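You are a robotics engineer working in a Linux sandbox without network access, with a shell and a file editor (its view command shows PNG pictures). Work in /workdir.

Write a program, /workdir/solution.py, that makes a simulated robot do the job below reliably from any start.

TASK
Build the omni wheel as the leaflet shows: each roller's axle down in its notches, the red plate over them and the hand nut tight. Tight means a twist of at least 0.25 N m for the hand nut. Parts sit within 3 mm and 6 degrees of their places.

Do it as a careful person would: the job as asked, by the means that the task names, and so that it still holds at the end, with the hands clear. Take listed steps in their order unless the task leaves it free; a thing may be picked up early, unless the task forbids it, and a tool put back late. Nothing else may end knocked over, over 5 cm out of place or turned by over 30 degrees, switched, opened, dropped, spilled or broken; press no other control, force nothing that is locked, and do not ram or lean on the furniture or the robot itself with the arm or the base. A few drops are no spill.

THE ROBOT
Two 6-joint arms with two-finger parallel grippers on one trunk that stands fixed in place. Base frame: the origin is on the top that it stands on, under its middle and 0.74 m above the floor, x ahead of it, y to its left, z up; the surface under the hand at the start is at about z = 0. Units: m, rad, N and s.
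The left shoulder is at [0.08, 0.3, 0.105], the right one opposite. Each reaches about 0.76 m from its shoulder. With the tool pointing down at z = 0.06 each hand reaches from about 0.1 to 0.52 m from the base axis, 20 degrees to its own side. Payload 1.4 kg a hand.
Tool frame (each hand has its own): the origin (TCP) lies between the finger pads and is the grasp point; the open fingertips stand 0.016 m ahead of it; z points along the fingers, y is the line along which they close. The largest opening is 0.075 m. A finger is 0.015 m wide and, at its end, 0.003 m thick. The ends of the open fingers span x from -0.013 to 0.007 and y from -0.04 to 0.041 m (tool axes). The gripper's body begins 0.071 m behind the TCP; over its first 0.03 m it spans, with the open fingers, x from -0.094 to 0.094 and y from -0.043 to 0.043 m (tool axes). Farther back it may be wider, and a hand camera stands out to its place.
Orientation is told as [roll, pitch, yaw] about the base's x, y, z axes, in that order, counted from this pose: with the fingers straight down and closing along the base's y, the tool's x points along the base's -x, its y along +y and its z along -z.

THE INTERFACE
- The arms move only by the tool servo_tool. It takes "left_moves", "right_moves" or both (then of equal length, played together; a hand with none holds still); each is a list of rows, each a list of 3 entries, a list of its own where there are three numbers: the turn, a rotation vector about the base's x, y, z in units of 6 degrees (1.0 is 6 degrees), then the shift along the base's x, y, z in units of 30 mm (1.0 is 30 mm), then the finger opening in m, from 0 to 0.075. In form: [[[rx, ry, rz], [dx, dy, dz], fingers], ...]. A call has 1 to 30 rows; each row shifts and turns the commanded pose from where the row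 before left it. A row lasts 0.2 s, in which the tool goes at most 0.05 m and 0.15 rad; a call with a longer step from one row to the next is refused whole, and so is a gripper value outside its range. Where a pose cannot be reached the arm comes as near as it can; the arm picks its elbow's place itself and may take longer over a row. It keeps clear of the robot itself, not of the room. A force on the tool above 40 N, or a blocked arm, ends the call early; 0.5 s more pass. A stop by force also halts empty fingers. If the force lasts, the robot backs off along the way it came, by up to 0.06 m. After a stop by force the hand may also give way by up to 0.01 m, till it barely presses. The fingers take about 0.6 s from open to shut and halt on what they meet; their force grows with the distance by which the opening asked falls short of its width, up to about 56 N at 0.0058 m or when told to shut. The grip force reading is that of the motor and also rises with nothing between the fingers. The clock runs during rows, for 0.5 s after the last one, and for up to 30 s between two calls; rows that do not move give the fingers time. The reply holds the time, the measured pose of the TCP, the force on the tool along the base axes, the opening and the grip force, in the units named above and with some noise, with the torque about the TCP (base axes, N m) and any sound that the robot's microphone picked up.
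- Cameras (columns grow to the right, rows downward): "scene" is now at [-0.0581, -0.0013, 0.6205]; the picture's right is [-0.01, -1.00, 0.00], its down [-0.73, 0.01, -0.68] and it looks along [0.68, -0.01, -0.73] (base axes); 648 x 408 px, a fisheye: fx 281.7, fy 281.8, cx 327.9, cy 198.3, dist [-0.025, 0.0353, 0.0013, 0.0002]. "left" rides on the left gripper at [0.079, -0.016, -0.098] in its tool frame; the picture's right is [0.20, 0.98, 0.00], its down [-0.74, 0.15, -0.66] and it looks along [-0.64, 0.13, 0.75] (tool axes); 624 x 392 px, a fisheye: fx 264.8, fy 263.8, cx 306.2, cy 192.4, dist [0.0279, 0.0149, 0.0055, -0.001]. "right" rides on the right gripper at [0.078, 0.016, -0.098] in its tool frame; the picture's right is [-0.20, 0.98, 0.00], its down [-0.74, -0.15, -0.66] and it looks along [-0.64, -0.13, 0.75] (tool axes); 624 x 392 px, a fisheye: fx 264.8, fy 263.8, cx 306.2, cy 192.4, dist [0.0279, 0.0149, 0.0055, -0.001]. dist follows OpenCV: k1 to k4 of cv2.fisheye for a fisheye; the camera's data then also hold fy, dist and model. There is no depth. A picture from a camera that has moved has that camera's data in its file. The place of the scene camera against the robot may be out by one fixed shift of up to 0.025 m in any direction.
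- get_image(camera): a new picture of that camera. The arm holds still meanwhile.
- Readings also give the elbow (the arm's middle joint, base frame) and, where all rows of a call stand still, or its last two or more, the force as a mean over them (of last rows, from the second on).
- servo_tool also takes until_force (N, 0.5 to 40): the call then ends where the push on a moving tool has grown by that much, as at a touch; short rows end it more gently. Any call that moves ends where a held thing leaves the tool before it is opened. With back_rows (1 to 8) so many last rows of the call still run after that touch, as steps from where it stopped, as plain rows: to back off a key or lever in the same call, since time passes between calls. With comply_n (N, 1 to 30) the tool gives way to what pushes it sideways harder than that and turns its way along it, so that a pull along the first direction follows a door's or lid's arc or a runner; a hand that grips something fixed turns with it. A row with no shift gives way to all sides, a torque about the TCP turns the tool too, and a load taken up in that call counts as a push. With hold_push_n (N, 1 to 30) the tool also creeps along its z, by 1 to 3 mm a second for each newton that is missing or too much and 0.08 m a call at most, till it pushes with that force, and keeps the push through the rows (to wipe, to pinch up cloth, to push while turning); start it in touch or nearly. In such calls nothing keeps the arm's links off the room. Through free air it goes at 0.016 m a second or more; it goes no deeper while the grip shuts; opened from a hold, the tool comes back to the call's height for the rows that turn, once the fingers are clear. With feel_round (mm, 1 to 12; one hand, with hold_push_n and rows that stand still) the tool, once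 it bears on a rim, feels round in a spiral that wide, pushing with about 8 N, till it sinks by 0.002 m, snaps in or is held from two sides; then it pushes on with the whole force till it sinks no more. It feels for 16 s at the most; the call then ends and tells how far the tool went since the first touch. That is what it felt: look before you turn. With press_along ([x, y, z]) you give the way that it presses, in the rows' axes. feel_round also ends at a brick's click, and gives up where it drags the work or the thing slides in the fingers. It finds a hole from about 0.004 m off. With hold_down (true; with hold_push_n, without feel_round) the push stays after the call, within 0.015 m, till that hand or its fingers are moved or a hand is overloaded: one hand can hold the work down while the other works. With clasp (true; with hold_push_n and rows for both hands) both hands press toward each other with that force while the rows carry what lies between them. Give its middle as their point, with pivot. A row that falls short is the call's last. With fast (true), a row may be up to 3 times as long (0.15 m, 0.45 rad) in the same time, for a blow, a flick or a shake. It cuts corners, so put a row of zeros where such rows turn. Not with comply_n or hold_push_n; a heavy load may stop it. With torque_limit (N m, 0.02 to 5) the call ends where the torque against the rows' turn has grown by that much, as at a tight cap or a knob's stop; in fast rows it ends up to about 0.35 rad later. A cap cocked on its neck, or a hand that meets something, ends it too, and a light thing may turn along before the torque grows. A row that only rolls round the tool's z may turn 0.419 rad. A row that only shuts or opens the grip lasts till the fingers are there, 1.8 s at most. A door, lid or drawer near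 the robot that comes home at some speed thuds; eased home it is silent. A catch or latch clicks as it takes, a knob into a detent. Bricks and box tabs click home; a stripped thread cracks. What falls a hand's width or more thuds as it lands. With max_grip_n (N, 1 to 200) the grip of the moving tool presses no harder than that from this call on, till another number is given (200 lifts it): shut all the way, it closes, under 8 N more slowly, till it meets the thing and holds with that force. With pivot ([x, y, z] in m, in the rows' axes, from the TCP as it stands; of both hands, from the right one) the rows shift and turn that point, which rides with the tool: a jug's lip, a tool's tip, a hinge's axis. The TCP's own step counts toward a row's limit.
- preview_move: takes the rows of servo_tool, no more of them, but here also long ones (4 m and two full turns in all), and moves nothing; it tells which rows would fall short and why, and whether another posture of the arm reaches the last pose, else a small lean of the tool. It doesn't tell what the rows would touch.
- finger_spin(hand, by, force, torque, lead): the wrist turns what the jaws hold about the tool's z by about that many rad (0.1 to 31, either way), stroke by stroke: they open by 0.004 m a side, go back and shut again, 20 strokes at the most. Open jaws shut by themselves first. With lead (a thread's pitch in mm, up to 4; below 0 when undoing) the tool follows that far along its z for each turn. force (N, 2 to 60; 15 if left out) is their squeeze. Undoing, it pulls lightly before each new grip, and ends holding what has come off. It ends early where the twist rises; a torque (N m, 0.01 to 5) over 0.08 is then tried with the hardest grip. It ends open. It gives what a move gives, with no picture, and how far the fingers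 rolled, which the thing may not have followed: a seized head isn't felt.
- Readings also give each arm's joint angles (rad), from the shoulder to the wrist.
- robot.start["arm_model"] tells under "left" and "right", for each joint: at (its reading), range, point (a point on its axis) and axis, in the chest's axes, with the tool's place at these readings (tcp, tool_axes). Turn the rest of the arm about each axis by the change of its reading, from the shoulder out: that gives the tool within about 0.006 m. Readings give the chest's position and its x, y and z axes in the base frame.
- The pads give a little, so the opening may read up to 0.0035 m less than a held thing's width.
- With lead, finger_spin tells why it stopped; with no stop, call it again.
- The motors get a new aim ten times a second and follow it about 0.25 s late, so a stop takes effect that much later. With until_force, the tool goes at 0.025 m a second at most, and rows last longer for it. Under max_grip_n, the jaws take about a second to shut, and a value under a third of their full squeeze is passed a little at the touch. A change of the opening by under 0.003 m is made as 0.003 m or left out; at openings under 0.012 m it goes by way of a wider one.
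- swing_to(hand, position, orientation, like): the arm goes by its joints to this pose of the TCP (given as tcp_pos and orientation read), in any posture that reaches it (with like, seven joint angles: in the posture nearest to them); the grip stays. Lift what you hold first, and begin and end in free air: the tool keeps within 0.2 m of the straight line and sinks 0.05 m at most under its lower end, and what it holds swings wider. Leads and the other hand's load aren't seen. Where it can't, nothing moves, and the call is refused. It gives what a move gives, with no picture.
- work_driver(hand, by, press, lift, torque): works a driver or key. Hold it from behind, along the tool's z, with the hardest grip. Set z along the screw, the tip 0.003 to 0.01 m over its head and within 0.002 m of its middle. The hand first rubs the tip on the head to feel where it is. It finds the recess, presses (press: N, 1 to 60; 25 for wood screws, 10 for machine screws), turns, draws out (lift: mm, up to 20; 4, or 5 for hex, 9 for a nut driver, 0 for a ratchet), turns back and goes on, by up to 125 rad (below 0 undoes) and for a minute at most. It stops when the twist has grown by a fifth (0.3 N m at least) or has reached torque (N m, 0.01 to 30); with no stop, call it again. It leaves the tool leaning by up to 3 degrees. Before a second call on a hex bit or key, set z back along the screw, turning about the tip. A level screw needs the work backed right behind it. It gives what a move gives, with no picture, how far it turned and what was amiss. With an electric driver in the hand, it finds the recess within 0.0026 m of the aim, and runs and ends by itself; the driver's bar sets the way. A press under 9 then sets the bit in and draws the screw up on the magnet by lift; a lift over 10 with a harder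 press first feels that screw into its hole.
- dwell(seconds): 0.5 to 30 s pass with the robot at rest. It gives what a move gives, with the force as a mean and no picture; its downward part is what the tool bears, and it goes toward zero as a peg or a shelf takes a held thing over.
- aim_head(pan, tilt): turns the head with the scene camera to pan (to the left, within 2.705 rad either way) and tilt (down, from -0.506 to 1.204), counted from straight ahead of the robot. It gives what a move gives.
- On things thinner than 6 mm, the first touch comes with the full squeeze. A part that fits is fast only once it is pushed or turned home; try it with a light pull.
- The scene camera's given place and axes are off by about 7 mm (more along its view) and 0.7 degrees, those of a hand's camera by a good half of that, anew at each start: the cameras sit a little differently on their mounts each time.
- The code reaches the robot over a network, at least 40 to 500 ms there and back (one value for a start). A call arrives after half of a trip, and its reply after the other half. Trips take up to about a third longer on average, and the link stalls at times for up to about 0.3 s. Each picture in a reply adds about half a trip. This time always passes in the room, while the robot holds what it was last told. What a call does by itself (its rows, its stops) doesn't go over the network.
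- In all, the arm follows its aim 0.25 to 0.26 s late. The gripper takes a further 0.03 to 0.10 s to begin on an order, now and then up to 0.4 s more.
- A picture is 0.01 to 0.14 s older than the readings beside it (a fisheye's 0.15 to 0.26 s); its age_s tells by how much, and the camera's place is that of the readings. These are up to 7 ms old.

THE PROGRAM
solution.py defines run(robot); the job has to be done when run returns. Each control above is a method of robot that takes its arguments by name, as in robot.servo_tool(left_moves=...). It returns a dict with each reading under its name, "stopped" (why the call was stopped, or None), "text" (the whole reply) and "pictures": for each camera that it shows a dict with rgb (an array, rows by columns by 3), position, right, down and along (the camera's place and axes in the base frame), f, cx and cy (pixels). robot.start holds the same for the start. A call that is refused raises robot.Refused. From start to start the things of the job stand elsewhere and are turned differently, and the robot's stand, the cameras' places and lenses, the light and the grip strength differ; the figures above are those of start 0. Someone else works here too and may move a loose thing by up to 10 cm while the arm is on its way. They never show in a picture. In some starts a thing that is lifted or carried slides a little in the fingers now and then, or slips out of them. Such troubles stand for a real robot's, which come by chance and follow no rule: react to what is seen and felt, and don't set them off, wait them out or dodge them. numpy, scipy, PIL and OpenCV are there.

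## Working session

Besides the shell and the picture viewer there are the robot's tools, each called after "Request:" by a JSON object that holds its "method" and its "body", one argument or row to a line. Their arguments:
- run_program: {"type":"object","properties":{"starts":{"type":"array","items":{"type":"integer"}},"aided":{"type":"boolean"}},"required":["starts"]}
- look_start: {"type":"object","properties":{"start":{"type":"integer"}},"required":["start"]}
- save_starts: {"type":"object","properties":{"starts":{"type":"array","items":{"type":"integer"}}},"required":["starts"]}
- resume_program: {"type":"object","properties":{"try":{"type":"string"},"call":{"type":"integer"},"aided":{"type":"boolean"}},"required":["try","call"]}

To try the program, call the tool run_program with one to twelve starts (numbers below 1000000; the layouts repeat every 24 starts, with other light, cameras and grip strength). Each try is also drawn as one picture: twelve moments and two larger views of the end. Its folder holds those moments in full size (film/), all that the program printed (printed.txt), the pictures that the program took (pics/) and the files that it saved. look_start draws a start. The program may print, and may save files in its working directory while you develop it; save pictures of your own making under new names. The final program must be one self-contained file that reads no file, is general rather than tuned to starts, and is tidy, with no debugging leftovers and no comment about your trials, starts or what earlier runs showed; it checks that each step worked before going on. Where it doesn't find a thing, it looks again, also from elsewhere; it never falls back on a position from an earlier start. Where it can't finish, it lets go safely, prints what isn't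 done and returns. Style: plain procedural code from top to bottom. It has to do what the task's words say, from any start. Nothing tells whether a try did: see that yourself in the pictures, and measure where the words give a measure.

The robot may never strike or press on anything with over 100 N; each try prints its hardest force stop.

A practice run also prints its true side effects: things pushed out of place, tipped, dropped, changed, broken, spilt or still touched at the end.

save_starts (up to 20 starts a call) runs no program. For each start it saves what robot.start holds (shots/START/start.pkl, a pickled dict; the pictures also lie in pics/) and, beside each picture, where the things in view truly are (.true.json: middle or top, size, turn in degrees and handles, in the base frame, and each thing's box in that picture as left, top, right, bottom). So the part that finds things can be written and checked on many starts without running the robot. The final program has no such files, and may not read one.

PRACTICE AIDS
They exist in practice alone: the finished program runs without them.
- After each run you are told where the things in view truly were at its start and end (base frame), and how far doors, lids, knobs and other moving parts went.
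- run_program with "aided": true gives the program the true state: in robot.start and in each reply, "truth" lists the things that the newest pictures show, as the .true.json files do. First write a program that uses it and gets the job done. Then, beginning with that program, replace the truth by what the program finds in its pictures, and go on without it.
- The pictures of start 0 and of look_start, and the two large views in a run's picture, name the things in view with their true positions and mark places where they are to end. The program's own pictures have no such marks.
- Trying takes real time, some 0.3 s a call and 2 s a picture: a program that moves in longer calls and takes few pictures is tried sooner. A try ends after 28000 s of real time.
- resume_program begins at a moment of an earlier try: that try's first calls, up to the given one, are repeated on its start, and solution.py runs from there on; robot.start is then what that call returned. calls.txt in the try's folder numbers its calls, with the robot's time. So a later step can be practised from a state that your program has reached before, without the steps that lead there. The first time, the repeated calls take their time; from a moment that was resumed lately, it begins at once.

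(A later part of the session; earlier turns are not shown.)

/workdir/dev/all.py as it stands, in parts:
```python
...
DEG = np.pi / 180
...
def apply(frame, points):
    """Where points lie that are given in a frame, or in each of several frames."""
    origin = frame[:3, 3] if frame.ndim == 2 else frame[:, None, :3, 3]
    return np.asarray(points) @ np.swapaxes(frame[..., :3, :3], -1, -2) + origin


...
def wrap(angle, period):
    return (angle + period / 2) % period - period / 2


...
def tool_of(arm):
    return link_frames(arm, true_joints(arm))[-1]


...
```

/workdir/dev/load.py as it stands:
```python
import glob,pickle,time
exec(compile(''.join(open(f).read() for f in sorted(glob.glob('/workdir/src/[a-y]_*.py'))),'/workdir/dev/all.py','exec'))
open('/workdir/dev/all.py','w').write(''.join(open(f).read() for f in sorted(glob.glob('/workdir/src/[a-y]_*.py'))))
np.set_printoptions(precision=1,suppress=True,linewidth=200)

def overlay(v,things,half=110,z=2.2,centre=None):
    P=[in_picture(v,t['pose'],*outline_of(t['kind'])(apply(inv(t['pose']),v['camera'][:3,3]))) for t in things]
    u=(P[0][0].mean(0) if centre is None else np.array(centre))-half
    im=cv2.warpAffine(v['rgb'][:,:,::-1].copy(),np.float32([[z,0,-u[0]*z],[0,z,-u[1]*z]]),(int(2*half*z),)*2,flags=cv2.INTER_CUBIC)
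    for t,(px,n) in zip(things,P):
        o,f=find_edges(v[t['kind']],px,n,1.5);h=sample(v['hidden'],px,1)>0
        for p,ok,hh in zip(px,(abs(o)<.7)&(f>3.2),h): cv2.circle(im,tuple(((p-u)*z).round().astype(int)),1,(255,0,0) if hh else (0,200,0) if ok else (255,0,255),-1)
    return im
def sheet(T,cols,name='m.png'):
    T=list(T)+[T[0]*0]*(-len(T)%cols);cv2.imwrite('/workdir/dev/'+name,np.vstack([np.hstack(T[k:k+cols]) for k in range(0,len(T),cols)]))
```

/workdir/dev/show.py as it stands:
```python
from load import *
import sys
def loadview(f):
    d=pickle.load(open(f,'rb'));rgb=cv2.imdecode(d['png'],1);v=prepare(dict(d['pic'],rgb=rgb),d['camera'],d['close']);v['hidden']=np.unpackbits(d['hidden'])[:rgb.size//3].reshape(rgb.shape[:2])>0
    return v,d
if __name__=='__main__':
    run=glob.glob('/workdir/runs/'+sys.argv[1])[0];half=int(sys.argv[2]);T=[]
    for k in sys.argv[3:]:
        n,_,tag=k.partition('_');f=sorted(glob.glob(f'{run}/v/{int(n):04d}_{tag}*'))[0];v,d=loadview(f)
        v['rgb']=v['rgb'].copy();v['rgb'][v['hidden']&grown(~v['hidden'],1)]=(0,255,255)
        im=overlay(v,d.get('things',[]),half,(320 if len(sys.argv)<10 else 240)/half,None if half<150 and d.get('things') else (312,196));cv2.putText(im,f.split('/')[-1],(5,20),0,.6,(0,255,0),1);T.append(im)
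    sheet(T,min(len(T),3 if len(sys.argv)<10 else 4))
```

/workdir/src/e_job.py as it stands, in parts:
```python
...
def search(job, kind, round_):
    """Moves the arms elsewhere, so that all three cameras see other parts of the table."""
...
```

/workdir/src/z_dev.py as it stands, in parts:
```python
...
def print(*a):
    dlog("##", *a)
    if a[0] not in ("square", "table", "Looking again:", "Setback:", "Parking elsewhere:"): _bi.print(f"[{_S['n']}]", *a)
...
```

Request:
{"method": "run_program", "body": {
  "starts": [22,17,7,3,4,6,8,10,14,15,16,19],
  "aided": true
}}

```text
start 22: the program ran to its end; ended at 1071 s after 509 calls; force stops 0; side effects: none; picture: runs/023_start22/film.png
truly, at the start (base frame, m): omni wheel hub middle [0.259, -0.13, 0.026], turned -93.0 degrees; rubber roller middle [0.121, -0.117, 0.012], turned -74.0 degrees; rubber roller middle [0.317, 0.267, 0.012], turned -154.0 degrees; rubber roller middle [0.378, 0.089, 0.012], turned 62.0 degrees; rubber roller middle [0.123, 0.131, 0.012], turned -177.0 degrees; rubber roller middle [0.37, -0.222, 0.012], turned -46.0 degrees; rubber roller middle [0.32, -0.434, 0.012], turned -121.0 degrees; rubber roller middle [0.374, -0.35, 0.012], turned 170.0 degrees; rubber roller middle [0.151, -0.236, 0.012], turned -121.0 degrees; clamp plate middle [0.106, -0.46, 0.009], turned -3.0 degrees; hand nut middle [0.358, 0.044, 0.009], turned -154.0 degrees; roller rack middle [0.254, -0.315, 0.004], turned -90.0 degrees; leaflet middle [0.515, -0.067, 0.133], turned -88.0 degrees; roller rack middle [0.237, 0.088, 0.004], turned -75.0 degrees
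truly, at the end (base frame, m): omni wheel hub middle [0.261, -0.135, 0.026], turned 179.0 degrees; rubber roller middle [0.262, -0.077, 0.014], turned 179.0 degrees; rubber roller middle [0.302, -0.094, 0.014], turned 134.0 degrees; rubber roller middle [0.261, -0.193, 0.014], turned -1.0 degrees; rubber roller middle [0.302, -0.177, 0.014], turned 45.0 degrees; rubber roller middle [0.319, -0.136, 0.014], turned -91.0 degrees; rubber roller middle [0.221, -0.094, 0.014], turned -136.0 degrees; rubber roller middle [0.204, -0.135, 0.014], turned 89.0 degrees; rubber roller middle [0.22, -0.176, 0.014], turned 134.0 degrees; clamp plate middle [0.261, -0.135, 0.026], turned -1.0 degrees; hand nut middle [0.261, -0.135, 0.044], turned -137.0 degrees; roller rack middle [0.254, -0.315, 0.004], turned -90.0 degrees; leaflet middle [0.515, -0.067, 0.133], turned -88.0 degrees; roller rack middle [0.237, 0.088, 0.004], turned -75.0 degrees
[509] The wheel is built; the nut took 0.39 N m.

start 17: the program ran to its end; ended at 1042 s after 462 calls; force stops 0; side effects: none; picture: runs/023_start17/film.png
truly, at the start (base frame, m): omni wheel hub middle [0.315, -0.218, 0.026], turned -135.0 degrees; rubber roller middle [0.303, 0.021, 0.012], turned 145.0 degrees; rubber roller middle [0.345, -0.075, 0.012], turned -8.0 degrees; rubber roller middle [0.332, -0.355, 0.012], turned -142.0 degrees; rubber roller middle [0.406, -0.304, 0.012], turned -81.0 degrees; rubber roller middle [0.471, -0.243, 0.012], turned -130.0 degrees; rubber roller middle [0.564, -0.567, 0.012], turned -91.0 degrees; rubber roller middle [0.665, -0.632, 0.012], turned 57.0 degrees; rubber roller middle [0.679, -0.448, 0.012], turned -165.0 degrees; clamp plate middle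 [0.419, -0.601, 0.009], turned 67.0 degrees; hand nut middle [0.217, -0.31, 0.009], turned 91.0 degrees; leaflet middle [0.579, -0.092, 0.133], turned -49.0 degrees; roller rack middle [0.473, -0.397, 0.004], turned -45.0 degrees; roller rack middle [0.169, -0.093, 0.004], turned -45.0 degrees
truly, at the end (base frame, m): omni wheel hub middle [0.294, -0.173, 0.026], turned 156.0 degrees; rubber roller middle [0.274, -0.119, 0.014], turned 21.0 degrees; rubber roller middle [0.349, -0.152, 0.014], turned -69.0 degrees; rubber roller middle [0.271, -0.226, 0.014], turned 156.0 degrees; rubber roller middle [0.347, -0.197, 0.014], turned -114.0 degrees; rubber roller middle [0.315, -0.227, 0.014], turned -159.0 degrees; rubber roller middle [0.24, -0.194, 0.014], turned -69.0 degrees; rubber roller middle [0.241, -0.15, 0.014], turned -114.0 degrees; rubber roller middle [0.318, -0.12, 0.014], turned 156.0 degrees; clamp plate middle [0.294, -0.173, 0.026], turned 66.0 degrees; hand nut middle [0.294, -0.173, 0.044], turned 51.0 degrees; roller rack middle [0.473, -0.397, 0.004], turned -45.0 degrees; roller rack middle [0.169, -0.093, 0.004], turned -45.0 degrees; leaflet middle [0.579, -0.092, 0.133], turned -49.0 degrees
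[462] The wheel is built; the nut took 0.41 N m.

start 7: the program ran to its end; ended at 1699 s after 708 calls; force stops 0; side effects: none; picture: runs/023_start7/film.png
truly, at the start (base frame, m): omni wheel hub middle [0.312, -0.253, 0.026], turned 136.0 degrees; rubber roller middle [0.112, -0.081, 0.017], turned -133.0 degrees; rubber roller middle [0.197, -0.031, 0.012], turned -19.0 degrees; rubber roller middle [0.256, -0.392, 0.012], turned -57.0 degrees; rubber roller middle [0.282, -0.125, 0.012], turned 61.0 degrees; rubber roller middle [0.553, -0.437, 0.012], turned -159.0 degrees; rubber roller middle [0.184, -0.488, 0.012], turned -19.0 degrees; rubber roller middle [0.49, -0.309, 0.012], turned 32.0 degrees; rubber roller middle [0.601, -0.536, 0.012], turned 13.0 degrees; clamp plate middle [0.453, -0.58, 0.009], turned 125.0 degrees; hand nut middle [0.15, -0.256, 0.009], turned 84.0 degrees; leaflet middle [0.363, -0.004, 0.133], turned -45.0 degrees; roller rack middle [0.402, -0.397, 0.004], turned -45.0 degrees; roller rack middle [0.098, -0.093, 0.004], turned -45.0 degrees
truly, at the end (base frame, m): omni wheel hub middle [0.312, -0.254, 0.026], turned 136.0 degrees; rubber roller middle [0.312, -0.312, 0.014], turned -179.0 degrees; rubber roller middle [0.271, -0.213, 0.014], turned -134.0 degrees; rubber roller middle [0.271, -0.295, 0.014], turned -44.0 degrees; rubber roller middle [0.254, -0.254, 0.014], turned 90.0 degrees; rubber roller middle [0.37, -0.253, 0.014], turned -89.0 degrees; rubber roller middle [0.353, -0.212, 0.014], turned -44.0 degrees; rubber roller middle [0.353, -0.294, 0.014], turned 45.0 degrees; rubber roller middle [0.311, -0.195, 0.014], turned 1.0 degrees; clamp plate middle [0.312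, -0.254, 0.026], turned 136.0 degrees; hand nut middle [0.15, -0.256, 0.009], turned 84.0 degrees; roller rack middle [0.402, -0.397, 0.004], turned -45.0 degrees; leaflet middle [0.363, -0.004, 0.133], turned -45.0 degrees; roller rack middle [0.098, -0.092, 0.004], turned -45.0 degrees
[708] Not done: the hand nut is not tight.

start 3: the program ran to its end; ended at 861 s after 437 calls; force stops 0; side effects: none; picture: runs/023_start3/film.png
truly, at the start (base frame, m): omni wheel hub middle [0.309, -0.296, 0.026], turned 52.0 degrees; rubber roller middle [0.245, -0.133, 0.012], turned -6.0 degrees; rubber roller middle [0.134, -0.14, 0.012], turned -7.0 degrees; rubber roller middle [0.454, -0.139, 0.012], turned -92.0 degrees; rubber roller middle [0.376, -0.106, 0.012], turned -50.0 degrees; rubber roller middle [0.708, -0.264, 0.012], turned -136.0 degrees; rubber roller middle [0.575, -0.363, 0.012], turned -97.0 degrees; rubber roller middle [0.625, -0.276, 0.012], turned -97.0 degrees; rubber roller middle [0.392, -0.197, 0.012], turned -68.0 degrees; clamp plate middle [0.563, -0.578, 0.009], turned -20.0 degrees; hand nut middle [0.038, 0.104, 0.009], turned -61.0 degrees; roller rack middle [0.473, -0.326, 0.004], turned -45.0 degrees; leaflet middle [0.481, 0.097, 0.133], turned -53.0 degrees; roller rack middle [0.169, -0.022, 0.004], turned -45.0 degrees
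truly, at the end (base frame, m): omni wheel hub middle [0.318, -0.292, 0.026], turned -90.0 degrees; rubber roller middle [0.318, -0.35, 0.014], turned 179.0 degrees; rubber roller middle [0.359, -0.334, 0.014], turned -135.0 degrees; rubber roller middle [0.277, -0.252, 0.014], turned 45.0 degrees; rubber roller middle [0.277, -0.333, 0.014], turned 135.0 degrees; rubber roller middle [0.359, -0.252, 0.014], turned 135.0 degrees; rubber roller middle [0.318, -0.235, 0.014], turned 180.0 degrees; rubber roller middle [0.376, -0.293, 0.014], turned 90.0 degrees; rubber roller middle [0.26, -0.292, 0.014], turned 90.0 degrees; clamp plate middle [0.318, -0.292, 0.026], turned 180.0 degrees; hand nut middle [0.318, -0.292, 0.044], turned -112.0 degrees; roller rack middle [0.473, -0.326, 0.004], turned -45.0 degrees; roller rack middle [0.169, -0.022, 0.004], turned -45.0 degrees; leaflet middle [0.481, 0.097, 0.133], turned -53.0 degrees
[437] The wheel is built; the nut took 0.44 N m.

start 4: the program ran to its end; ended at 1247 s after 576 calls; force stops 0; side effects: none; picture: runs/023_start4/film.png
truly, at the start (base frame, m): omni wheel hub middle [0.385, -0.181, 0.026], turned -33.0 degrees; rubber roller middle [0.297, 0.124, 0.012], turned 119.0 degrees; rubber roller middle [0.263, -0.246, 0.012], turned 106.0 degrees; rubber roller middle [0.139, -0.206, 0.012], turned 36.0 degrees; rubber roller middle [0.252, -0.111, 0.012], turned 58.0 degrees; rubber roller middle [0.366, -0.036, 0.012], turned -64.0 degrees; rubber roller middle [0.431, -0.552, 0.012], turned -62.0 degrees; rubber roller middle [0.312, -0.418, 0.012], turned -71.0 degrees; rubber roller middle [0.548, -0.219, 0.012], turned 95.0 degrees; clamp plate middle [0.671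, -0.386, 0.009], turned 169.0 degrees; hand nut middle [0.123, 0.204, 0.009], turned -68.0 degrees; roller rack middle [0.473, -0.326, 0.004], turned -45.0 degrees; leaflet middle [0.613, -0.005, 0.133], turned -42.0 degrees; roller rack middle [0.169, -0.022, 0.004], turned -45.0 degrees
truly, at the end (base frame, m): omni wheel hub middle [0.381, -0.2, 0.026], turned 149.0 degrees; rubber roller middle [0.331, -0.17, 0.014], turned -120.0 degrees; rubber roller middle [0.436, -0.186, 0.014], turned -76.0 degrees; rubber roller middle [0.35, -0.249, 0.014], turned -31.0 degrees; rubber roller middle [0.43, -0.23, 0.014], turned -121.0 degrees; rubber roller middle [0.324, -0.214, 0.014], turned 104.0 degrees; rubber roller middle [0.367, -0.143, 0.014], turned -166.0 degrees; rubber roller middle [0.41, -0.15, 0.014], turned 149.0 degrees; rubber roller middle [0.394, -0.256, 0.014], turned -166.0 degrees; clamp plate middle [0.381, -0.2, 0.026], turned 59.0 degrees; hand nut middle [0.381, -0.2, 0.044], turned -131.0 degrees; roller rack middle [0.473, -0.326, 0.004], turned -45.0 degrees; roller rack middle [0.169, -0.022, 0.004], turned -45.0 degrees; leaflet middle [0.613, -0.005, 0.133], turned -42.0 degrees
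[576] The wheel is built; the nut took 0.42 N m.

start 6: the program ran to its end; ended at 1498 s after 647 calls; force stops 0; side effects: none; picture: runs/023_start6/film.png
truly, at the start (base frame, m): omni wheel hub middle [0.365, -0.12, 0.026], turned -45.0 degrees; rubber roller middle [0.184, -0.134, 0.012], turned 27.0 degrees; rubber roller middle [0.296, -0.027, 0.012], turned 17.0 degrees; rubber roller middle [-0.014, 0.216, 0.012], turned 99.0 degrees; rubber roller middle [0.105, 0.069, 0.012], turned 173.0 degrees; rubber roller middle [0.441, -0.225, 0.012], turned -99.0 degrees; rubber roller middle [0.595, -0.332, 0.012], turned 6.0 degrees; rubber roller middle [0.301, -0.331, 0.012], turned -146.0 degrees; rubber roller middle [0.233, -0.184, 0.012], turned -117.0 degrees; clamp plate middle [0.674, -0.438, 0.009], turned 121.0 degrees; hand nut middle [0.224, 0.155, 0.009], turned 124.0 degrees; roller rack middle [0.473, -0.326, 0.004], turned -45.0 degrees; leaflet middle [0.531, 0.063, 0.133], turned -34.0 degrees; roller rack middle [0.169, -0.022, 0.004], turned -45.0 degrees
truly, at the end (base frame, m): omni wheel hub middle [0.372, -0.123, 0.026], turned 135.0 degrees; rubber roller middle [0.372, -0.065, 0.014], turned -180.0 degrees; rubber roller middle [0.372, -0.181, 0.014], turned -180.0 degrees; rubber roller middle [0.413, -0.164, 0.014], turned -135.0 degrees; rubber roller middle [0.413, -0.082, 0.014], turned -45.0 degrees; rubber roller middle [0.332, -0.164, 0.014], turned 135.0 degrees; rubber roller middle [0.331, -0.083, 0.014], turned -135.0 degrees; rubber roller middle [0.314, -0.123, 0.014], turned 91.0 degrees; rubber roller middle [0.43, -0.123, 0.014], turned 90.0 degrees; clamp plate middle [0.373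, -0.123, 0.026], turned -45.0 degrees; hand nut middle [0.372, -0.123, 0.044], turned 52.0 degrees; roller rack middle [0.473, -0.326, 0.004], turned -45.0 degrees; roller rack middle [0.169, -0.022, 0.004], turned -45.0 degrees; leaflet middle [0.531, 0.063, 0.133], turned -34.0 degrees
[647] The wheel is built; the nut took 0.47 N m.

start 8: the program ran to its end; ended at 898 s after 397 calls; force stops 0; side effects: none; picture: runs/023_start8/film.png
truly, at the start (base frame, m): omni wheel hub middle [0.335, -0.166, 0.026], turned 85.0 degrees; rubber roller middle [0.147, -0.061, 0.012], turned 4.0 degrees; rubber roller middle [0.359, 0.165, 0.012], turned 117.0 degrees; rubber roller middle [0.349, -0.271, 0.012], turned -12.0 degrees; rubber roller middle [0.359, -0.04, 0.012], turned 38.0 degrees; rubber roller middle [0.196, -0.303, 0.012], turned -163.0 degrees; rubber roller middle [0.091, -0.496, 0.012], turned -56.0 degrees; rubber roller middle [0.213, -0.2, 0.012], turned -87.0 degrees; rubber roller middle [0.416, -0.439, 0.012], turned 26.0 degrees; clamp plate middle [0.194, -0.599, 0.009], turned 178.0 degrees; hand nut middle [0.376, 0.088, 0.009], turned -30.0 degrees; roller rack middle [0.246, -0.425, 0.004], turned -66.0 degrees; leaflet middle [0.555, -0.116, 0.133], turned -79.0 degrees; roller rack middle [0.254, 0.015, 0.004], turned -90.0 degrees
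truly, at the end (base frame, m): omni wheel hub middle [0.335, -0.161, 0.026], turned 9.0 degrees; rubber roller middle [0.289, -0.126, 0.014], turned -126.0 degrees; rubber roller middle [0.344, -0.218, 0.014], turned 9.0 degrees; rubber roller middle [0.393, -0.152, 0.014], turned -81.0 degrees; rubber roller middle [0.369, -0.115, 0.014], turned -36.0 degrees; rubber roller middle [0.382, -0.195, 0.014], turned 54.0 degrees; rubber roller middle [0.278, -0.17, 0.014], turned -81.0 degrees; rubber roller middle [0.327, -0.104, 0.014], turned -171.0 degrees; rubber roller middle [0.301, -0.208, 0.014], turned -36.0 degrees; clamp plate middle [0.335, -0.161, 0.026], turned -81.0 degrees; hand nut middle [0.335, -0.161, 0.044], turned -74.0 degrees; roller rack middle [0.246, -0.425, 0.004], turned -66.0 degrees; leaflet middle [0.555, -0.116, 0.133], turned -79.0 degrees; roller rack middle [0.254, 0.015, 0.004], turned -90.0 degrees
[397] The wheel is built; the nut took 0.38 N m.

start 10: the program ran to its end; ended at 1107 s after 485 calls; force stops 0; side effects: none; picture: runs/023_start10/film.png
truly, at the start (base frame, m): omni wheel hub middle [0.386, -0.14, 0.026], turned 151.0 degrees; rubber roller middle [0.162, -0.215, 0.012], turned 59.0 degrees; rubber roller middle [0.217, -0.231, 0.012], turned -131.0 degrees; rubber roller middle [0.281, 0.188, 0.012], turned -130.0 degrees; rubber roller middle [0.317, -0.033, 0.012], turned -175.0 degrees; rubber roller middle [0.332, -0.285, 0.012], turned -104.0 degrees; rubber roller middle [0.291, -0.389, 0.012], turned -110.0 degrees; rubber roller middle [0.547, -0.204, 0.012], turned 129.0 degrees; rubber roller middle [0.458, -0.378, 0.017], turned 44.0 degrees; clamp plate middle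 [0.607, -0.409, 0.009], turned -134.0 degrees; hand nut middle [0.202, 0.116, 0.009], turned 60.0 degrees; roller rack middle [0.473, -0.326, 0.004], turned -45.0 degrees; leaflet middle [0.552, 0.059, 0.133], turned -35.0 degrees; roller rack middle [0.169, -0.022, 0.004], turned -45.0 degrees
truly, at the end (base frame, m): omni wheel hub middle [0.382, -0.145, 0.026], turned -52.0 degrees; rubber roller middle [0.324, -0.138, 0.014], turned 83.0 degrees; rubber roller middle [0.389, -0.087, 0.014], turned -8.0 degrees; rubber roller middle [0.374, -0.202, 0.014], turned -7.0 degrees; rubber roller middle [0.428, -0.109, 0.014], turned -52.0 degrees; rubber roller middle [0.439, -0.152, 0.014], turned 83.0 degrees; rubber roller middle [0.417, -0.191, 0.014], turned 38.0 degrees; rubber roller middle [0.336, -0.18, 0.014], turned -52.0 degrees; rubber roller middle [0.346, -0.099, 0.014], turned -142.0 degrees; clamp plate middle [0.382, -0.145, 0.026], turned 38.0 degrees; hand nut middle [0.382, -0.145, 0.044], turned -146.0 degrees; roller rack middle [0.473, -0.327, 0.004], turned -45.0 degrees; roller rack middle [0.169, -0.022, 0.004], turned -45.0 degrees; leaflet middle [0.552, 0.059, 0.133], turned -35.0 degrees
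[485] The wheel is built; the nut took 0.30 N m.

start 14: the program ran to its end; ended at 947 s after 446 calls; force stops 0; side effects: none; picture: runs/023_start14/film.png
truly, at the start (base frame, m): omni wheel hub middle [0.314, -0.2, 0.026], turned 140.0 degrees; rubber roller middle [0.22, 0.143, 0.012], turned -160.0 degrees; rubber roller middle [0.42, -0.042, 0.012], turned 180.0 degrees; rubber roller middle [0.359, -0.06, 0.012], turned -46.0 degrees; rubber roller middle [0.264, -0.094, 0.012], turned -81.0 degrees; rubber roller middle [0.412, -0.146, 0.012], turned 31.0 degrees; rubber roller middle [0.545, -0.242, 0.012], turned 149.0 degrees; rubber roller middle [0.184, -0.299, 0.012], turned -178.0 degrees; rubber roller middle [0.634, -0.3, 0.012], turned -58.0 degrees; clamp plate middle [0.573, -0.468, 0.009], turned 30.0 degrees; hand nut middle [0.178, -0.162, 0.009], turned 4.0 degrees; roller rack middle [0.473, -0.326, 0.004], turned -45.0 degrees; leaflet middle [0.559, 0.055, 0.133], turned -44.0 degrees; roller rack middle [0.169, -0.022, 0.004], turned -45.0 degrees
truly, at the end (base frame, m): omni wheel hub middle [0.305, -0.196, 0.026], turned -21.0 degrees; rubber roller middle [0.283, -0.25, 0.014], turned -21.0 degrees; rubber roller middle [0.327, -0.249, 0.014], turned 24.0 degrees; rubber roller middle [0.251, -0.219, 0.014], turned 114.0 degrees; rubber roller middle [0.357, -0.173, 0.014], turned 113.0 degrees; rubber roller middle [0.358, -0.217, 0.014], turned -111.0 degrees; rubber roller middle [0.25, -0.175, 0.014], turned 69.0 degrees; rubber roller middle [0.281, -0.143, 0.014], turned 24.0 degrees; rubber roller middle [0.326, -0.142, 0.014], turned 158.0 degrees; clamp plate middle [0.304, -0.196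, 0.026], turned -21.0 degrees; hand nut middle [0.305, -0.196, 0.044], turned -179.0 degrees; roller rack middle [0.473, -0.326, 0.004], turned -45.0 degrees; roller rack middle [0.169, -0.022, 0.004], turned -45.0 degrees
[446] The wheel is built; the nut took 0.44 N m.

start 15: the program ran to its end; ended at 1036 s after 432 calls; force stops 0; side effects: none; picture: runs/023_start15/film.png
truly, at the start (base frame, m): omni wheel hub middle [0.39, -0.188, 0.026], turned -17.0 degrees; rubber roller middle [0.297, 0.063, 0.012], turned -20.0 degrees; rubber roller middle [0.043, 0.073, 0.012], turned -9.0 degrees; rubber roller middle [0.126, 0.058, 0.012], turned -103.0 degrees; rubber roller middle [0.076, -0.097, 0.012], turned 128.0 degrees; rubber roller middle [0.222, -0.122, 0.012], turned 154.0 degrees; rubber roller middle [0.586, -0.248, 0.012], turned -12.0 degrees; rubber roller middle [0.413, -0.436, 0.012], turned 115.0 degrees; rubber roller middle [0.297, -0.32, 0.012], turned -123.0 degrees; clamp plate middle [0.691, -0.394, 0.009], turned -109.0 degrees; hand nut middle [0.308, -0.02, 0.009], turned 106.0 degrees; roller rack middle [0.473, -0.326, 0.004], turned -45.0 degrees; leaflet middle [0.6, -0.019, 0.133], turned -51.0 degrees; roller rack middle [0.169, -0.022, 0.004], turned -45.0 degrees
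truly, at the end (base frame, m): omni wheel hub middle [0.386, -0.186, 0.026], turned -104.0 degrees; rubber roller middle [0.417, -0.235, 0.014], turned -149.0 degrees; rubber roller middle [0.373, -0.242, 0.014], turned -14.0 degrees; rubber roller middle [0.436, -0.156, 0.014], turned 121.0 degrees; rubber roller middle [0.401, -0.129, 0.014], turned -14.0 degrees; rubber roller middle [0.443, -0.199, 0.014], turned 76.0 degrees; rubber roller middle [0.337, -0.216, 0.014], turned -59.0 degrees; rubber roller middle [0.331, -0.172, 0.014], turned 76.0 degrees; rubber roller middle [0.357, -0.136, 0.014], turned -149.0 degrees; clamp plate middle [0.387, -0.186, 0.026], turned -104.0 degrees; hand nut middle [0.386, -0.186, 0.044], turned 144.0 degrees; roller rack middle [0.473, -0.326, 0.004], turned -45.0 degrees; leaflet middle [0.6, -0.019, 0.133], turned -51.0 degrees; roller rack middle [0.169, -0.022, 0.004], turned -45.0 degrees
[432] The wheel is built; the nut took 0.46 N m.

start 16: the program ran to its end; ended at 851 s after 405 calls; force stops 0; side effects: none; picture: runs/023_start16/film.png
truly, at the start (base frame, m): omni wheel hub middle [0.356, -0.1, 0.026], turned 139.0 degrees; rubber roller middle [0.32, -0.223, 0.012], turned -112.0 degrees; rubber roller middle [0.255, -0.167, 0.012], turned 117.0 degrees; rubber roller middle [0.072, 0.071, 0.012], turned 23.0 degrees; rubber roller middle [0.457, -0.197, 0.012], turned 134.0 degrees; rubber roller middle [0.357, -0.438, 0.012], turned 168.0 degrees; rubber roller middle [0.458, -0.466, 0.012], turned -108.0 degrees; rubber roller middle [0.265, -0.369, 0.012], turned 18.0 degrees; rubber roller middle [0.519, -0.502, 0.012], turned 141.0 degrees; clamp plate middle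 [0.631, -0.432, 0.009], turned 71.0 degrees; hand nut middle [0.277, 0.079, 0.009], turned 141.0 degrees; leaflet middle [0.559, -0.03, 0.133], turned -45.0 degrees; roller rack middle [0.169, -0.022, 0.004], turned -45.0 degrees; roller rack middle [0.473, -0.326, 0.004], turned -45.0 degrees
truly, at the end (base frame, m): omni wheel hub middle [0.357, -0.1, 0.026], turned -44.0 degrees; rubber roller middle [0.415, -0.099, 0.014], turned 91.0 degrees; rubber roller middle [0.397, -0.058, 0.014], turned -44.0 degrees; rubber roller middle [0.358, -0.158, 0.014], turned -179.0 degrees; rubber roller middle [0.317, -0.142, 0.014], turned -43.0 degrees; rubber roller middle [0.356, -0.042, 0.014], turned 1.0 degrees; rubber roller middle [0.315, -0.06, 0.014], turned -133.0 degrees; rubber roller middle [0.299, -0.101, 0.014], turned -88.0 degrees; rubber roller middle [0.399, -0.14, 0.014], turned 46.0 degrees; clamp plate middle [0.357, -0.1, 0.026], turned -44.0 degrees; hand nut middle [0.357, -0.1, 0.044], turned -53.0 degrees; roller rack middle [0.473, -0.326, 0.004], turned -45.0 degrees; roller rack middle [0.169, -0.022, 0.004], turned -45.0 degrees; leaflet middle [0.559, -0.03, 0.133], turned -45.0 degrees
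[405] The wheel is built; the nut took 0.36 N m.

start 19: the program ran to its end; ended at 797 s after 413 calls; force stops 0; side effects: none; picture: runs/023_start19/film.png
truly, at the start (base frame, m): omni wheel hub middle [0.36, -0.114, 0.026], turned -126.0 degrees; rubber roller middle [0.232, 0.069, 0.012], turned -18.0 degrees; rubber roller middle [0.189, 0.176, 0.012], turned 22.0 degrees; rubber roller middle [0.326, 0.119, 0.012], turned -115.0 degrees; rubber roller middle [0.393, -0.286, 0.012], turned 107.0 degrees; rubber roller middle [0.462, -0.19, 0.012], turned 20.0 degrees; rubber roller middle [0.289, -0.207, 0.012], turned -179.0 degrees; rubber roller middle [0.445, -0.504, 0.012], turned -149.0 degrees; rubber roller middle [0.339, -0.36, 0.012], turned -159.0 degrees; clamp plate middle [0.681, -0.467, 0.009], turned 8.0 degrees; hand nut middle [0.275, 0.045, 0.009], turned 102.0 degrees; roller rack middle [0.508, -0.361, 0.004], turned -45.0 degrees; roller rack middle [0.157, -0.081, 0.004], turned -19.0 degrees; leaflet middle [0.649, -0.043, 0.133], turned -43.0 degrees
truly, at the end (base frame, m): omni wheel hub middle [0.358, -0.116, 0.026], turned 88.0 degrees; rubber roller middle [0.315, -0.155, 0.014], turned 133.0 degrees; rubber roller middle [0.397, -0.158, 0.014], turned -137.0 degrees; rubber roller middle [0.416, -0.118, 0.014], turned 88.0 degrees; rubber roller middle [0.356, -0.173, 0.014], turned -2.0 degrees; rubber roller middle [0.318, -0.073, 0.014], turned -137.0 degrees; rubber roller middle [0.36, -0.057, 0.014], turned -2.0 degrees; rubber roller middle [0.3, -0.113, 0.014], turned 88.0 degrees; rubber roller middle [0.4, -0.076, 0.014], turned 133.0 degrees; clamp plate middle [0.358, -0.116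, 0.026], turned -92.0 degrees; hand nut middle [0.358, -0.116, 0.045], turned -177.0 degrees; roller rack middle [0.508, -0.361, 0.004], turned -45.0 degrees; roller rack middle [0.157, -0.081, 0.004], turned -19.0 degrees; leaflet middle [0.649, -0.043, 0.133], turned -43.0 degrees
[413] The wheel is built; the nut took 0.40 N m.
```

```bash
cd /workdir/runs; for d in 023_*; do echo "== $d"; grep '##' $d/dbg.txt | grep -v 'table\|square\|built' | sed 's/## //' | awk '{k=$0; sub(/^\[[0-9]+\] /,"",k); if(k!=p){printf "%s; ", $0}; p=k}' | cut -c1-900; echo; grep twists $d/dbg.txt | sed 's/  */ /g' | cut -c1-170; done
```

```text
== 023_start10

[459] twists [ 0. 3.5 1.5 1.5 1.5 -1.5 -1.5 1.5 0.5 0.5 1.5 -0.5 3.5 -0.5] 0.065 50.16000000000001
[481] twists [ 0. -3.5 -0.5 3.5 -0.5 1.5 0.5 0.5 -5.5 -2.5 2.5 11.5 30.5 29.5] 0.065 49.059999999999995
== 023_start14

[424] twists [ 0. 0. 6. 4. 0. 0. 5. 3. -5. 0. 0. 1. -4.] 0.08 31.020000000000017
[442] twists [ 0. 7. 6. -4. -1. 2. -1. 2. 4. 22. 44.] 0.08 34.65
== 023_start15

[414] twists [ 0. 5. 0. 1. -1. -2. -1. 5. 3. -2. 4. 3. -1. 5.] 0.07 44.440000000000005
[428] twists [ 0. 2. -3. 13. 27. 46.] 0.07 46.86
== 023_start16

[380] twists [ 0. 6.5 4.5 5.5 3.5 2.5 3.5 11.5 2.5 7.5 5.5 1.5 -2.5 0.5] 0.07500000000000001 46.31
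[401] twists [ 0. -3.5 2.5 6.5 2.5 4.5 5.5 2.5 5.5 10.5 25.5 31.5 36.5] 0.07500000000000001 49.94000000000001
== 023_start17

[425] twists [ 0. 3. -1. 2. 1. 1. 0. 0. -7. -2. -4. 4. 2. 2.] 0.07 32.890000000000015
[446] twists [ 0. 0. 0. -1. -2. -1. 0. 1. 0. 0. -1. 5. -3. 2.] 0.07 32.12000000000001
[458] twists [ 0. 1. 10. 32. 41.] 0.07 33.77000000000001
== 023_start19
[238] Setback: the fingers don't get down beside the roller; 

[409] twists [ 0. 19.5 23.5 32.5 34.5 40.5] 0.07500000000000001 57.97
== 023_start22

[471] twists [ 0. -3. -4. -9. 2. -3. -6. -4. -2. -5. -2. -5. -1. -4.] 0.08 32.559999999999995
[492] twists [ 0. -6. -5. -5. -4. -4. -5. -1. -2. -8. -2. -6. -8. 0.] 0.08 32.78000000000002
[505] twists [ 0. -7. -3. -2. 29. 39.] 0.08 35.53000000000001
== 023_start3
[158] Setback: a pose is out of the right arm's reach; 

[416] twists [ 0. 3. 2. -1. -1. -3. -4. 1. -4. 1. -4. -3. 1. 1.] 0.09 27.83000000000001
[433] twists [ 0. 0. 3. 3. -6. -2. 5. 13. 36. 44.] 0.09 32.67
== 023_start4
[109] Setback: the fingers don't get down beside the roller; [210] Setback: the roller could not be lined up with its place; [280] Setback: the right arm was stopped: stopped in row 9 (right hand): the held thing left the tool; the commanded pose is now the measured one; [350] Setback: the right arm fell short by 18 mm; [366] Setback: the fingers don't get down beside the nut; [384] Setback: the right arm fell short by 20 mm; [400] Setback: the fingers don't get down beside the nut; 

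[551] twists [ 0. -2. 1. 2. 4. 2. 4. 6. 5. 1. 0. 2. 1. -4.] 0.07 44.99000000000001
[572] twists [ 0. 1. 6. 1. 1. 4. 2. 5. 7. 2. 23. 30. 42.] 0.07 49.390000000000015
== 023_start6
[186] Setback: the left arm finds no free way; [205] Setback: the left arm fell short by 26 mm; [222] Setback: the left arm fell short by 17 mm; [243] Setback: the left arm fell short by 27 mm; [257] Setback: the right arm fell short by 9 mm; [277] Setback: the left arm fell short by 26 mm; [316] Setback: the left arm fell short by 9 mm; [420] Setback: the fingers don't get down beside the roller; 

[621] twists [ 0. 5. 2. 1. 2. 2. 1. 2. 4. 5. 2. -3. -6. -4.] 0.09 44.65999999999999
[643] twists [ 0. 0. 4. 6. 3. 4. -2. 4. 5. 13. 27. 25. 29. 47.] 0.09 54.120000000000005
== 023_start7
[317] Setback: the nut is not where it was last seen; [371] Setback: the left arm finds no free way; [460] Setback: the nut is not where it was last seen; [483] Setback: the left arm finds no free way; [708] Not done: the hand nut is not tight.; 

== 023_start8

[381] twists [ 0. 3. 1. 2. 3. 3. -2. 2. -1. -2. 3. 0. 6.] 0.07 34.76000000000001
[393] twists [ 0. 5. 8. 26. 38.] 0.07 39.82
```

```bash
cd /workdir/dev; grep '\] nut' ../runs/023_start19/dbg.txt | sed 's/  */ /g' | cut -c1-140; ./L 023_start19 388 413 'lag\|learn\|\] nut' 130; echo; grep '\] nut' ../runs/023_start10/dbg.txt | tail -4 | sed 's/  */ /g' | cut -c1-140
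```

```text
[302] nut 0.3 [ 0. 0. 48. 0. 0. 34.1] ([0.275, 0.045, 0.009], 102.0, 0) ([0.359, -0.115, 0.026], -125.0, 0)
[327] nut 0.72 [-0.1 -0.1 39.8 0.1 -0.3 47.6] ([0.366, -0.118, 0.051], -131.0, 0) ([0.366, -0.118, 0.026], -133.0, 0)
[334] nut 0.66 [ 0. -0.2 39.1 0.3 0. -9.4] ([0.366, -0.114, 0.05], 38.0, 0) ([0.366, -0.114, 0.026], -148.0, 0)
[341] nut 0.74 [-0.1 -0.2 38.5 0.3 -0.1 1.9] ([0.365, -0.112, 0.05], -141.0, 0) ([0.365, -0.112, 0.026], -159.0, 0)
[348] nut 0.76 [-0. -0.1 37.8 0.2 0. 9.1] ([0.362, -0.112, 0.049], 39.0, 0) ([0.362, -0.112, 0.026], -166.0, 0)
[355] nut 0.71 [ 0.2 0. 37.2 0.1 0.3 26.3] ([0.364, -0.112, 0.048], -141.0, 0) ([0.364, -0.112, 0.026], 178.0, 0)
[362] nut 0.7 [ 0.1 -0. 36.8 0.1 0.4 -22.9] ([0.364, -0.112, 0.048], 39.0, 0) ([0.364, -0.112, 0.026], 167.0, 0)
[369] nut 0.73 [ 0.2 0. 36.2 -0. 0.4 -10.7] ([0.365, -0.112, 0.047], -141.0, 0) ([0.365, -0.112, 0.026], 154.0, 0)
[376] nut 0.72 [ 0.1 -0. 35.6 0.2 0.4 65. ] ([0.364, -0.114, 0.047], 39.0, 0) ([0.364, -0.114, 0.026], 140.0, 0)
[383] nut 0.74 [ 0.2 0. 35.3 -0.1 0.3 19.8] ([0.363, -0.111, 0.046], -141.0, 0) ([0.363, -0.111, 0.026], 125.0, 0)
[390] nut 0.76 [ 0.1 0.1 34.7 -0.1 0.3 29.4] ([0.36, -0.111, 0.046], 39.0, 0) ([0.36, -0.111, 0.026], 115.0, 0)
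[397] nut 0.7 [ 0.2 0.1 34.2 -0.2 0.4 44.7] ([0.362, -0.113, 0.045], -141.0, 0) ([0.362, -0.113, 0.026], 99.0, 0)
[411] nut 0.83 [-0.1 -0.2 34.1 0.1 -0.5 19.5] ([0.358, -0.116, 0.045], -177.0, 0) ([0.358, -0.116, 0.026], 88.0, 0)
[388] > servo r 9 [ 1.4 -0.5 0.1] t 734.6 [ 361.8 -109.9 54.8] F [1.3, 0.6, 0.4] Tz 0.04 w 0.035 
[389] > servo r 2 [0. 0. 0.] t 735.7 [ 362.1 -110.1 54.8] F [0.7, 0.7, -0.7] Tz 0.06 w 0.054 
[391] > servo r 30 [-9. -2.5 -0.9] t 742.6 [ 355.8 -117.3 53.9] F [4.9, 3.3, 1.2] Tz -0.01 w 0.054 
[392] > servo r 8 [ 1.2 -0.3 0.2] t 744.8 [ 357.6 -116.9 54.2] F [1.0, 0.6, 0.2] Tz -0.04 w 0.054 
[393] > servo r 2 [0. 0. 0.] t 745.9 [ 358.6 -116.7 54. ] F [3.4, 1.8, 1.6] Tz -0.04 w 0.0349 
[394] > servo r 30 [ 5.8 3.3 -0.2] t 752.5 [ 361.2 -109. 53.8] F [1.8, 2.2, -0.6] Tz 0.06 w 0.0349 
[395] > servo r 9 [ 1.7 -0.5 0.1] t 754.8 [ 363.2 -110.6 53.7] F [0.2, 1.4, 0.8] Tz 0.07 w 0.0349 
[396] > servo r 2 [0. 0. 0.] t 756.0 [ 364.4 -112.9 54.2] F [0.6, 0.7, -0.5] Tz 0.0 w 0.0539 
[398] > servo r 30 [-7.2 -4.4 -0.5] t 763.9 [ 356.6 -119.3 52.8] F [-4.8, -4.0, -1.1] Tz -0.09 w 0.0539 
[399] > servo r 8 [ 1.2 -0.3 0.2] t 766.0 [ 358.9 -119.1 53.2] F [1.5, -0.7, 0.3] Tz -0.02 w 0.0539 
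[400] > servo r 2 [0. 0. 0.] t 767.2 [ 359.8 -119. 53.4] F [1.8, 0.3, 0.5] Tz 0.03 w 0.0349 
[401] > servo r 10 [ -0.3 -0.2 -13.2] t 769.7 [ 360.1 -118.5 52.4] F [6.2, 4.1, 8.3] Tz -0.02 w 0.0349 
[402] > servo r 10 [ -0.3 -0.2 -13.3] t 772.3 [ 360.1 -118.4 51.6] F [3.7, 1.2, 12.9] Tz -0.02 w 0.035 
[403] > servo r 8 [-0.2 -0.2 -9. ] t 774.5 [ 360. -118.3 51.1] F [2.8, 2.4, 18.0] Tz 0.04 w 0.035 
[404] > servo r 8 [-1.3 0.2 -3.5] t 776.6 [ 358.3 -121.9 50.9] F [-0.1, -2.0, 17.2] Tz 0.27 w 0.0351 
[405] > servo r 8 [-0.7 0.2 -6.5] t 778.8 [ 356.5 -124.3 50.8] F [0.8, -1.3, 19.0] Tz 0.31 w 0.0351 
[406] > servo r 8 [-0.6 0.2 -6.7] t 780.9 [ 355.2 -125.5 50.5] F [4.0, 1.1, 24.6] Tz 0.4 w 0.0351 
[407] > servo r 6 [-0.2 0.1 -2.7] t 782.7 [ 355.1 -125.8 50.4] F [1.6, -0.8, 25.6] Tz 0.42 w 0.0351 
[408] > servo r 7 [-0.2 0. -3.8] t 784.7 [ 355. -126. 50.2] F [0.4, -1.2, 26.7] Tz 0.48 w 0.0351 
[409] > servo r 15 [ 1.4 1. 58.5] t 788.2 [ 355.6 -121. 54.1] F [-1.9, -2.4, -0.1] Tz 0.03 w 0.0351 
[409] twists [ 0. 19.5 23.5 32.5 34.5 40.5] 0.07500000000000001 57.97
[410] > servo r 2 [0. 0. 0.] t 789.4 [ 354.9 -119.8 54. ] F [-1.7, -1.0, -1.0] Tz 0.01 w 0.0541 
[412] > servo r 11 [-0.8 -2. 54.1] t 792.9 [ 354.9 -119.7 105.6] F [-0.5, -0.9, -0.7] Tz 0.01 w 0.0541 
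[413] > servo r 16 [ -35.5 -179.3 -26. ] t 796.7 [ 319.8 -297.1 82.6] F [1.5, 0.7, 0.8] Tz 0.0 w 0.075 
[413] ## The wheel is built; the nut took 0.40 N m.


[432] nut 0.76 [ 0.1 0.1 34.8 -0.2 0.3 30.1] ([0.39, -0.141, 0.046], 34.0, 0) ([0.39, -0.141, 0.026], -27.0, 0)
[439] nut 0.64 [ 0.1 0.1 34.3 -0.2 0.3 -5.8] ([0.389, -0.14, 0.045], -145.0, 0) ([0.389, -0.14, 0.026], -47.0, 0)
[461] nut 0.58 [ 0.2 0. 34.2 -0.1 0.3 51.3] ([0.386, -0.144, 0.045], 33.0, 0) ([0.386, -0.144, 0.026], -48.0, 0)
[483] nut 0.64 [ 0.1 0.1 33.5 -0.1 0.4 56.5] ([0.382, -0.145, 0.044], -146.0, 0) ([0.382, -0.145, 0.026], -52.0, 0)
```

```bash
cd /workdir/dev; cat > st2.py <<'E'
import re,sys,glob,numpy as np
for f in sorted(glob.glob(f'/workdir/runs/{sys.argv[1]}/dbg.txt')):
    R=[]
    for l in open(f):
        m=re.search(r'\] nut ([\d.]+) \[(.*?)\] \(\[(.*?)\], (.*?), .*?\(\[(.*?)\], (.*?),',l)
        if m:
            z=float(m[3].split(',')[2])
            if z>.03: R.append((z*1000,float(m[4])-float(m[6]),float(m[2].split()[2]),float(m[1])))
    if len(R)<3: continue
    R=np.array(R);a=np.r_[0,np.cumsum((-np.diff(R[:,1])+30)%360-30)]/360
    zf=R[:,0]-(a[-1]-a)*1.25
    print(f.split('/')[-2],len(R),'turns %.2f'%a[-1],'pitch %.2f'%-np.polyfit(a,R[:,0],1)[0],'final z %.2f..%.2f'%(zf.max()-.5,zf.min()+.5),'rel yaw',R[-1,1]%360,'seen',R[-3:,2],'minfit',R[:,3].min())
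E
python st2.py '02[23]*'; python - <<'E'
import pickle,glob
for s in (19,10,16):
    f=sorted(glob.glob(f'/workdir/runs/023_start{s}/v/*nut*'))[-1];d=pickle.load(open(f,'rb'))
    print([t for t in d['truth'] if t['name'].endswith(('nut','plate'))])
E
```

```text
022_start0 15 turns 5.46 pitch 1.27 final z 43.92..43.97 rel yaw 287.0 seen [33.4 33.6 33.5] minfit 0.66
022_start11 13 turns 5.48 pitch 1.26 final z 43.95..44.04 rel yaw 156.0 seen [34.2 33.7 33.5] minfit 0.7
022_start2 15 turns 5.44 pitch 1.27 final z 43.94..44.01 rel yaw 314.0 seen [34.2 33.7 33.2] minfit 0.64
022_start5 15 turns 5.46 pitch 1.28 final z 43.91..44.01 rel yaw 156.0 seen [34.2 33.5 33.4] minfit 0.7
023_start10 13 turns 5.53 pitch 1.24 final z 43.89..44.01 rel yaw 266.0 seen [34.3 34.2 33.5] minfit 0.56
023_start14 13 turns 5.52 pitch 1.28 final z 43.93..44.02 rel yaw 202.0 seen [34.2 33.7 33.5] minfit 0.58
023_start15 13 turns 5.47 pitch 1.27 final z 43.85..44.06 rel yaw 248.0 seen [34.1 33.5 33.3] minfit 0.61
023_start16 13 turns 5.47 pitch 1.28 final z 43.83..43.98 rel yaw 351.0 seen [34.4 33.6 33.2] minfit 0.64
023_start17 13 turns 5.47 pitch 1.26 final z 43.90..44.08 rel yaw 255.0 seen [34.  33.5 33.6] minfit 0.66
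023_start19 12 turns 4.74 pitch 1.23 final z 44.84..44.94 rel yaw 95.0 seen [34.7 34.2 34.1] minfit 0.66
023_start22 13 turns 5.47 pitch 1.28 final z 43.87..44.04 rel yaw 44.0 seen [33.9 33.6 33.5] minfit 0.71
023_start3 13 turns 5.48 pitch 1.26 final z 43.91..44.02 rel yaw 338.0 seen [34.2 33.7 33.4] minfit 0.67
023_start4 13 turns 5.51 pitch 1.30 final z 43.95..43.97 rel yaw 80.0 seen [34.2 33.9 33.4] minfit 0.67
023_start6 13 turns 5.48 pitch 1.30 final z 43.94..43.97 rel yaw 277.0 seen [34.3 33.6 33.3] minfit 0.58
023_start8 13 turns 5.47 pitch 1.27 final z 43.90..44.07 rel yaw 277.0 seen [34.  33.5 33.6] minfit 0.59
[{'name': 'clamp plate', 'centre': [0.358, -0.116, 0.026], 'size': [0.128, 0.128, 0.018], 'yaw': -92.0, 'tilt': 0, 'foot_top_z': [0.017, 0.035]}, {'name': 'hand nut', 'centre': [0.358, -0.116, 0.045], 'size': [0.04, 0.036, 0.018], 'yaw': -177.0, 'tilt': 0, 'foot_top_z': [0.036, 0.054]}]
[{'name': 'clamp plate', 'centre': [0.382, -0.145, 0.026], 'size': [0.128, 0.128, 0.018], 'yaw': 38.0, 'tilt': 0, 'foot_top_z': [0.017, 0.035]}, {'name': 'hand nut', 'centre': [0.382, -0.145, 0.044], 'size': [0.04, 0.036, 0.018], 'yaw': -146.0, 'tilt': 0, 'foot_top_z': [0.035, 0.053]}]
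[{'name': 'clamp plate', 'centre': [0.357, -0.1, 0.026], 'size': [0.128, 0.128, 0.018], 'yaw': -44.0, 'tilt': 0, 'foot_top_z': [0.017, 0.035]}, {'name': 'hand nut', 'centre': [0.357, -0.1, 0.044], 'size': [0.04, 0.036, 0.018], 'yaw': -53.0, 'tilt': 0, 'foot_top_z': [0.035, 0.053]}]
```

```bash
cd /workdir/dev; cat > t_tip.py <<'E'
from show import *
for run in sorted(glob.glob(f'/workdir/runs/{sys.argv[1]}')):
    fs=sorted(glob.glob(run+'/v/*nut*'))[-5:]
    if len(fs)<5: continue
    o=[];yaws=[]
    for f in fs:
        d=pickle.load(open(f.replace('_nut','_learn'),'rb'));T=inv(d['things'][0]['pose'])@tool_of(d['arm'])
        o.append(np.r_[apply(T,[-.0045,0,.016])*1000,np.arccos(-T[2,2])/DEG]);yaws+=[t['yaw'] for t in d['truth'] if t['name'].endswith('hub')]
    print(run[-7:],*o[-4:],wrap(np.diff(yaws),360))
E
python t_tip.py '023*'; python show.py 023_start19 100 390_nut 397_nut 411_nut; ls ../runs/023_start19/film | tail -4
```

```text
start10 [-0.6 -2.  39.3  0.3] [ 0.3 -1.4 39.   0.3] [-2.3 -1.  39.1  0.5] [-4.2  1.5 41.   0.3] [-17. -20.  -1.  -4.]
start14 [ 1.3  0.1 40.7  0.1] [ 1.  -0.1 41.5  0.5] [ 1.3 -2.1 40.2  0.5] [ 2.9 -1.5 40.4  0.2] [-16. -12.  -1.  -2.]
start15 [ 1.  -0.8 40.   0.6] [ 0.5 -0.8 38.7  0.6] [-0.3  3.6 41.6  0.1] [ 0.3 -1.9 40.6  0.2] [-4. -4.  0. -4.]
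start16 [ 1.6  0.2 37.   0.3] [ 0.2  0.2 38.   0.3] [-1.1 -1.2 37.7  0.3] [ 1.5  0.9 37.2  0.2] [-19. -20.  -1.  -5.]
start17 [-0.2  1.1 38.2  0.8] [-2.9 -0.2 37.2  0.8] [-1.1  3.2 39.4  0.8] [ 1.3 -0.3 37.4  0.9] [-7.  0. -1. -3.]
start19 [ 2.7  0.7 36.8  0.2] [ 1.1  1.1 36.7  0.6] [ 1.   2.6 36.   0.1] [ 1.2 -0.2 37.6  0.7] [-15. -10. -16. -11.]
start22 [-0.1 -0.9 38.5  0.6] [-0.8  3.4 40.9  0.3] [-1.2 -1.5 38.   0.4] [-0.2 -2.4 40.1  0.4] [-8.  0.  0. -4.]
_start3 [ 1.4 -0.1 40.4  0.5] [ 2.  -1.8 37.3  0.1] [-1.1  0.4 38.8  0.6] [ 0.3  2.4 37.7  2.2] [-14. -16.  -1.  -4.]
_start4 [-0.9 -3.  39.1  0.3] [ 0.9 -3.  37.9  0.3] [-2.2 -3.1 39.3  0.1] [-1.2 -4.3 39.3  0.1] [-18. -15.   0.  -4.]
_start6 [ 0.3 -2.1 38.   0.5] [ 0.5 -0.6 39.   0.5] [-0.4 -0.2 39.2  0.2] [ 0.1 -1.  39.3  0.3] [-18. -17.  -1.  -8.]
_start7 [-46.3  28.3  66.8  30.7] [-45.8  27.7  64.5  31. ] [-46.   27.4  64.9  31. ] [-24.6  49.8  63.5  30.6] [0. 0. 0. 0.]
_start8 [ 3.  -1.1 39.   0.2] [ 1.1  0.4 37.9  0.2] [-1.4 -0.4 39.5  0.2] [ 0.4  0.7 37.3  1.3] [-8. -4.  0. -3.]
08_486s.png
09_564s.png
10_701s.png
11_797s.png
```

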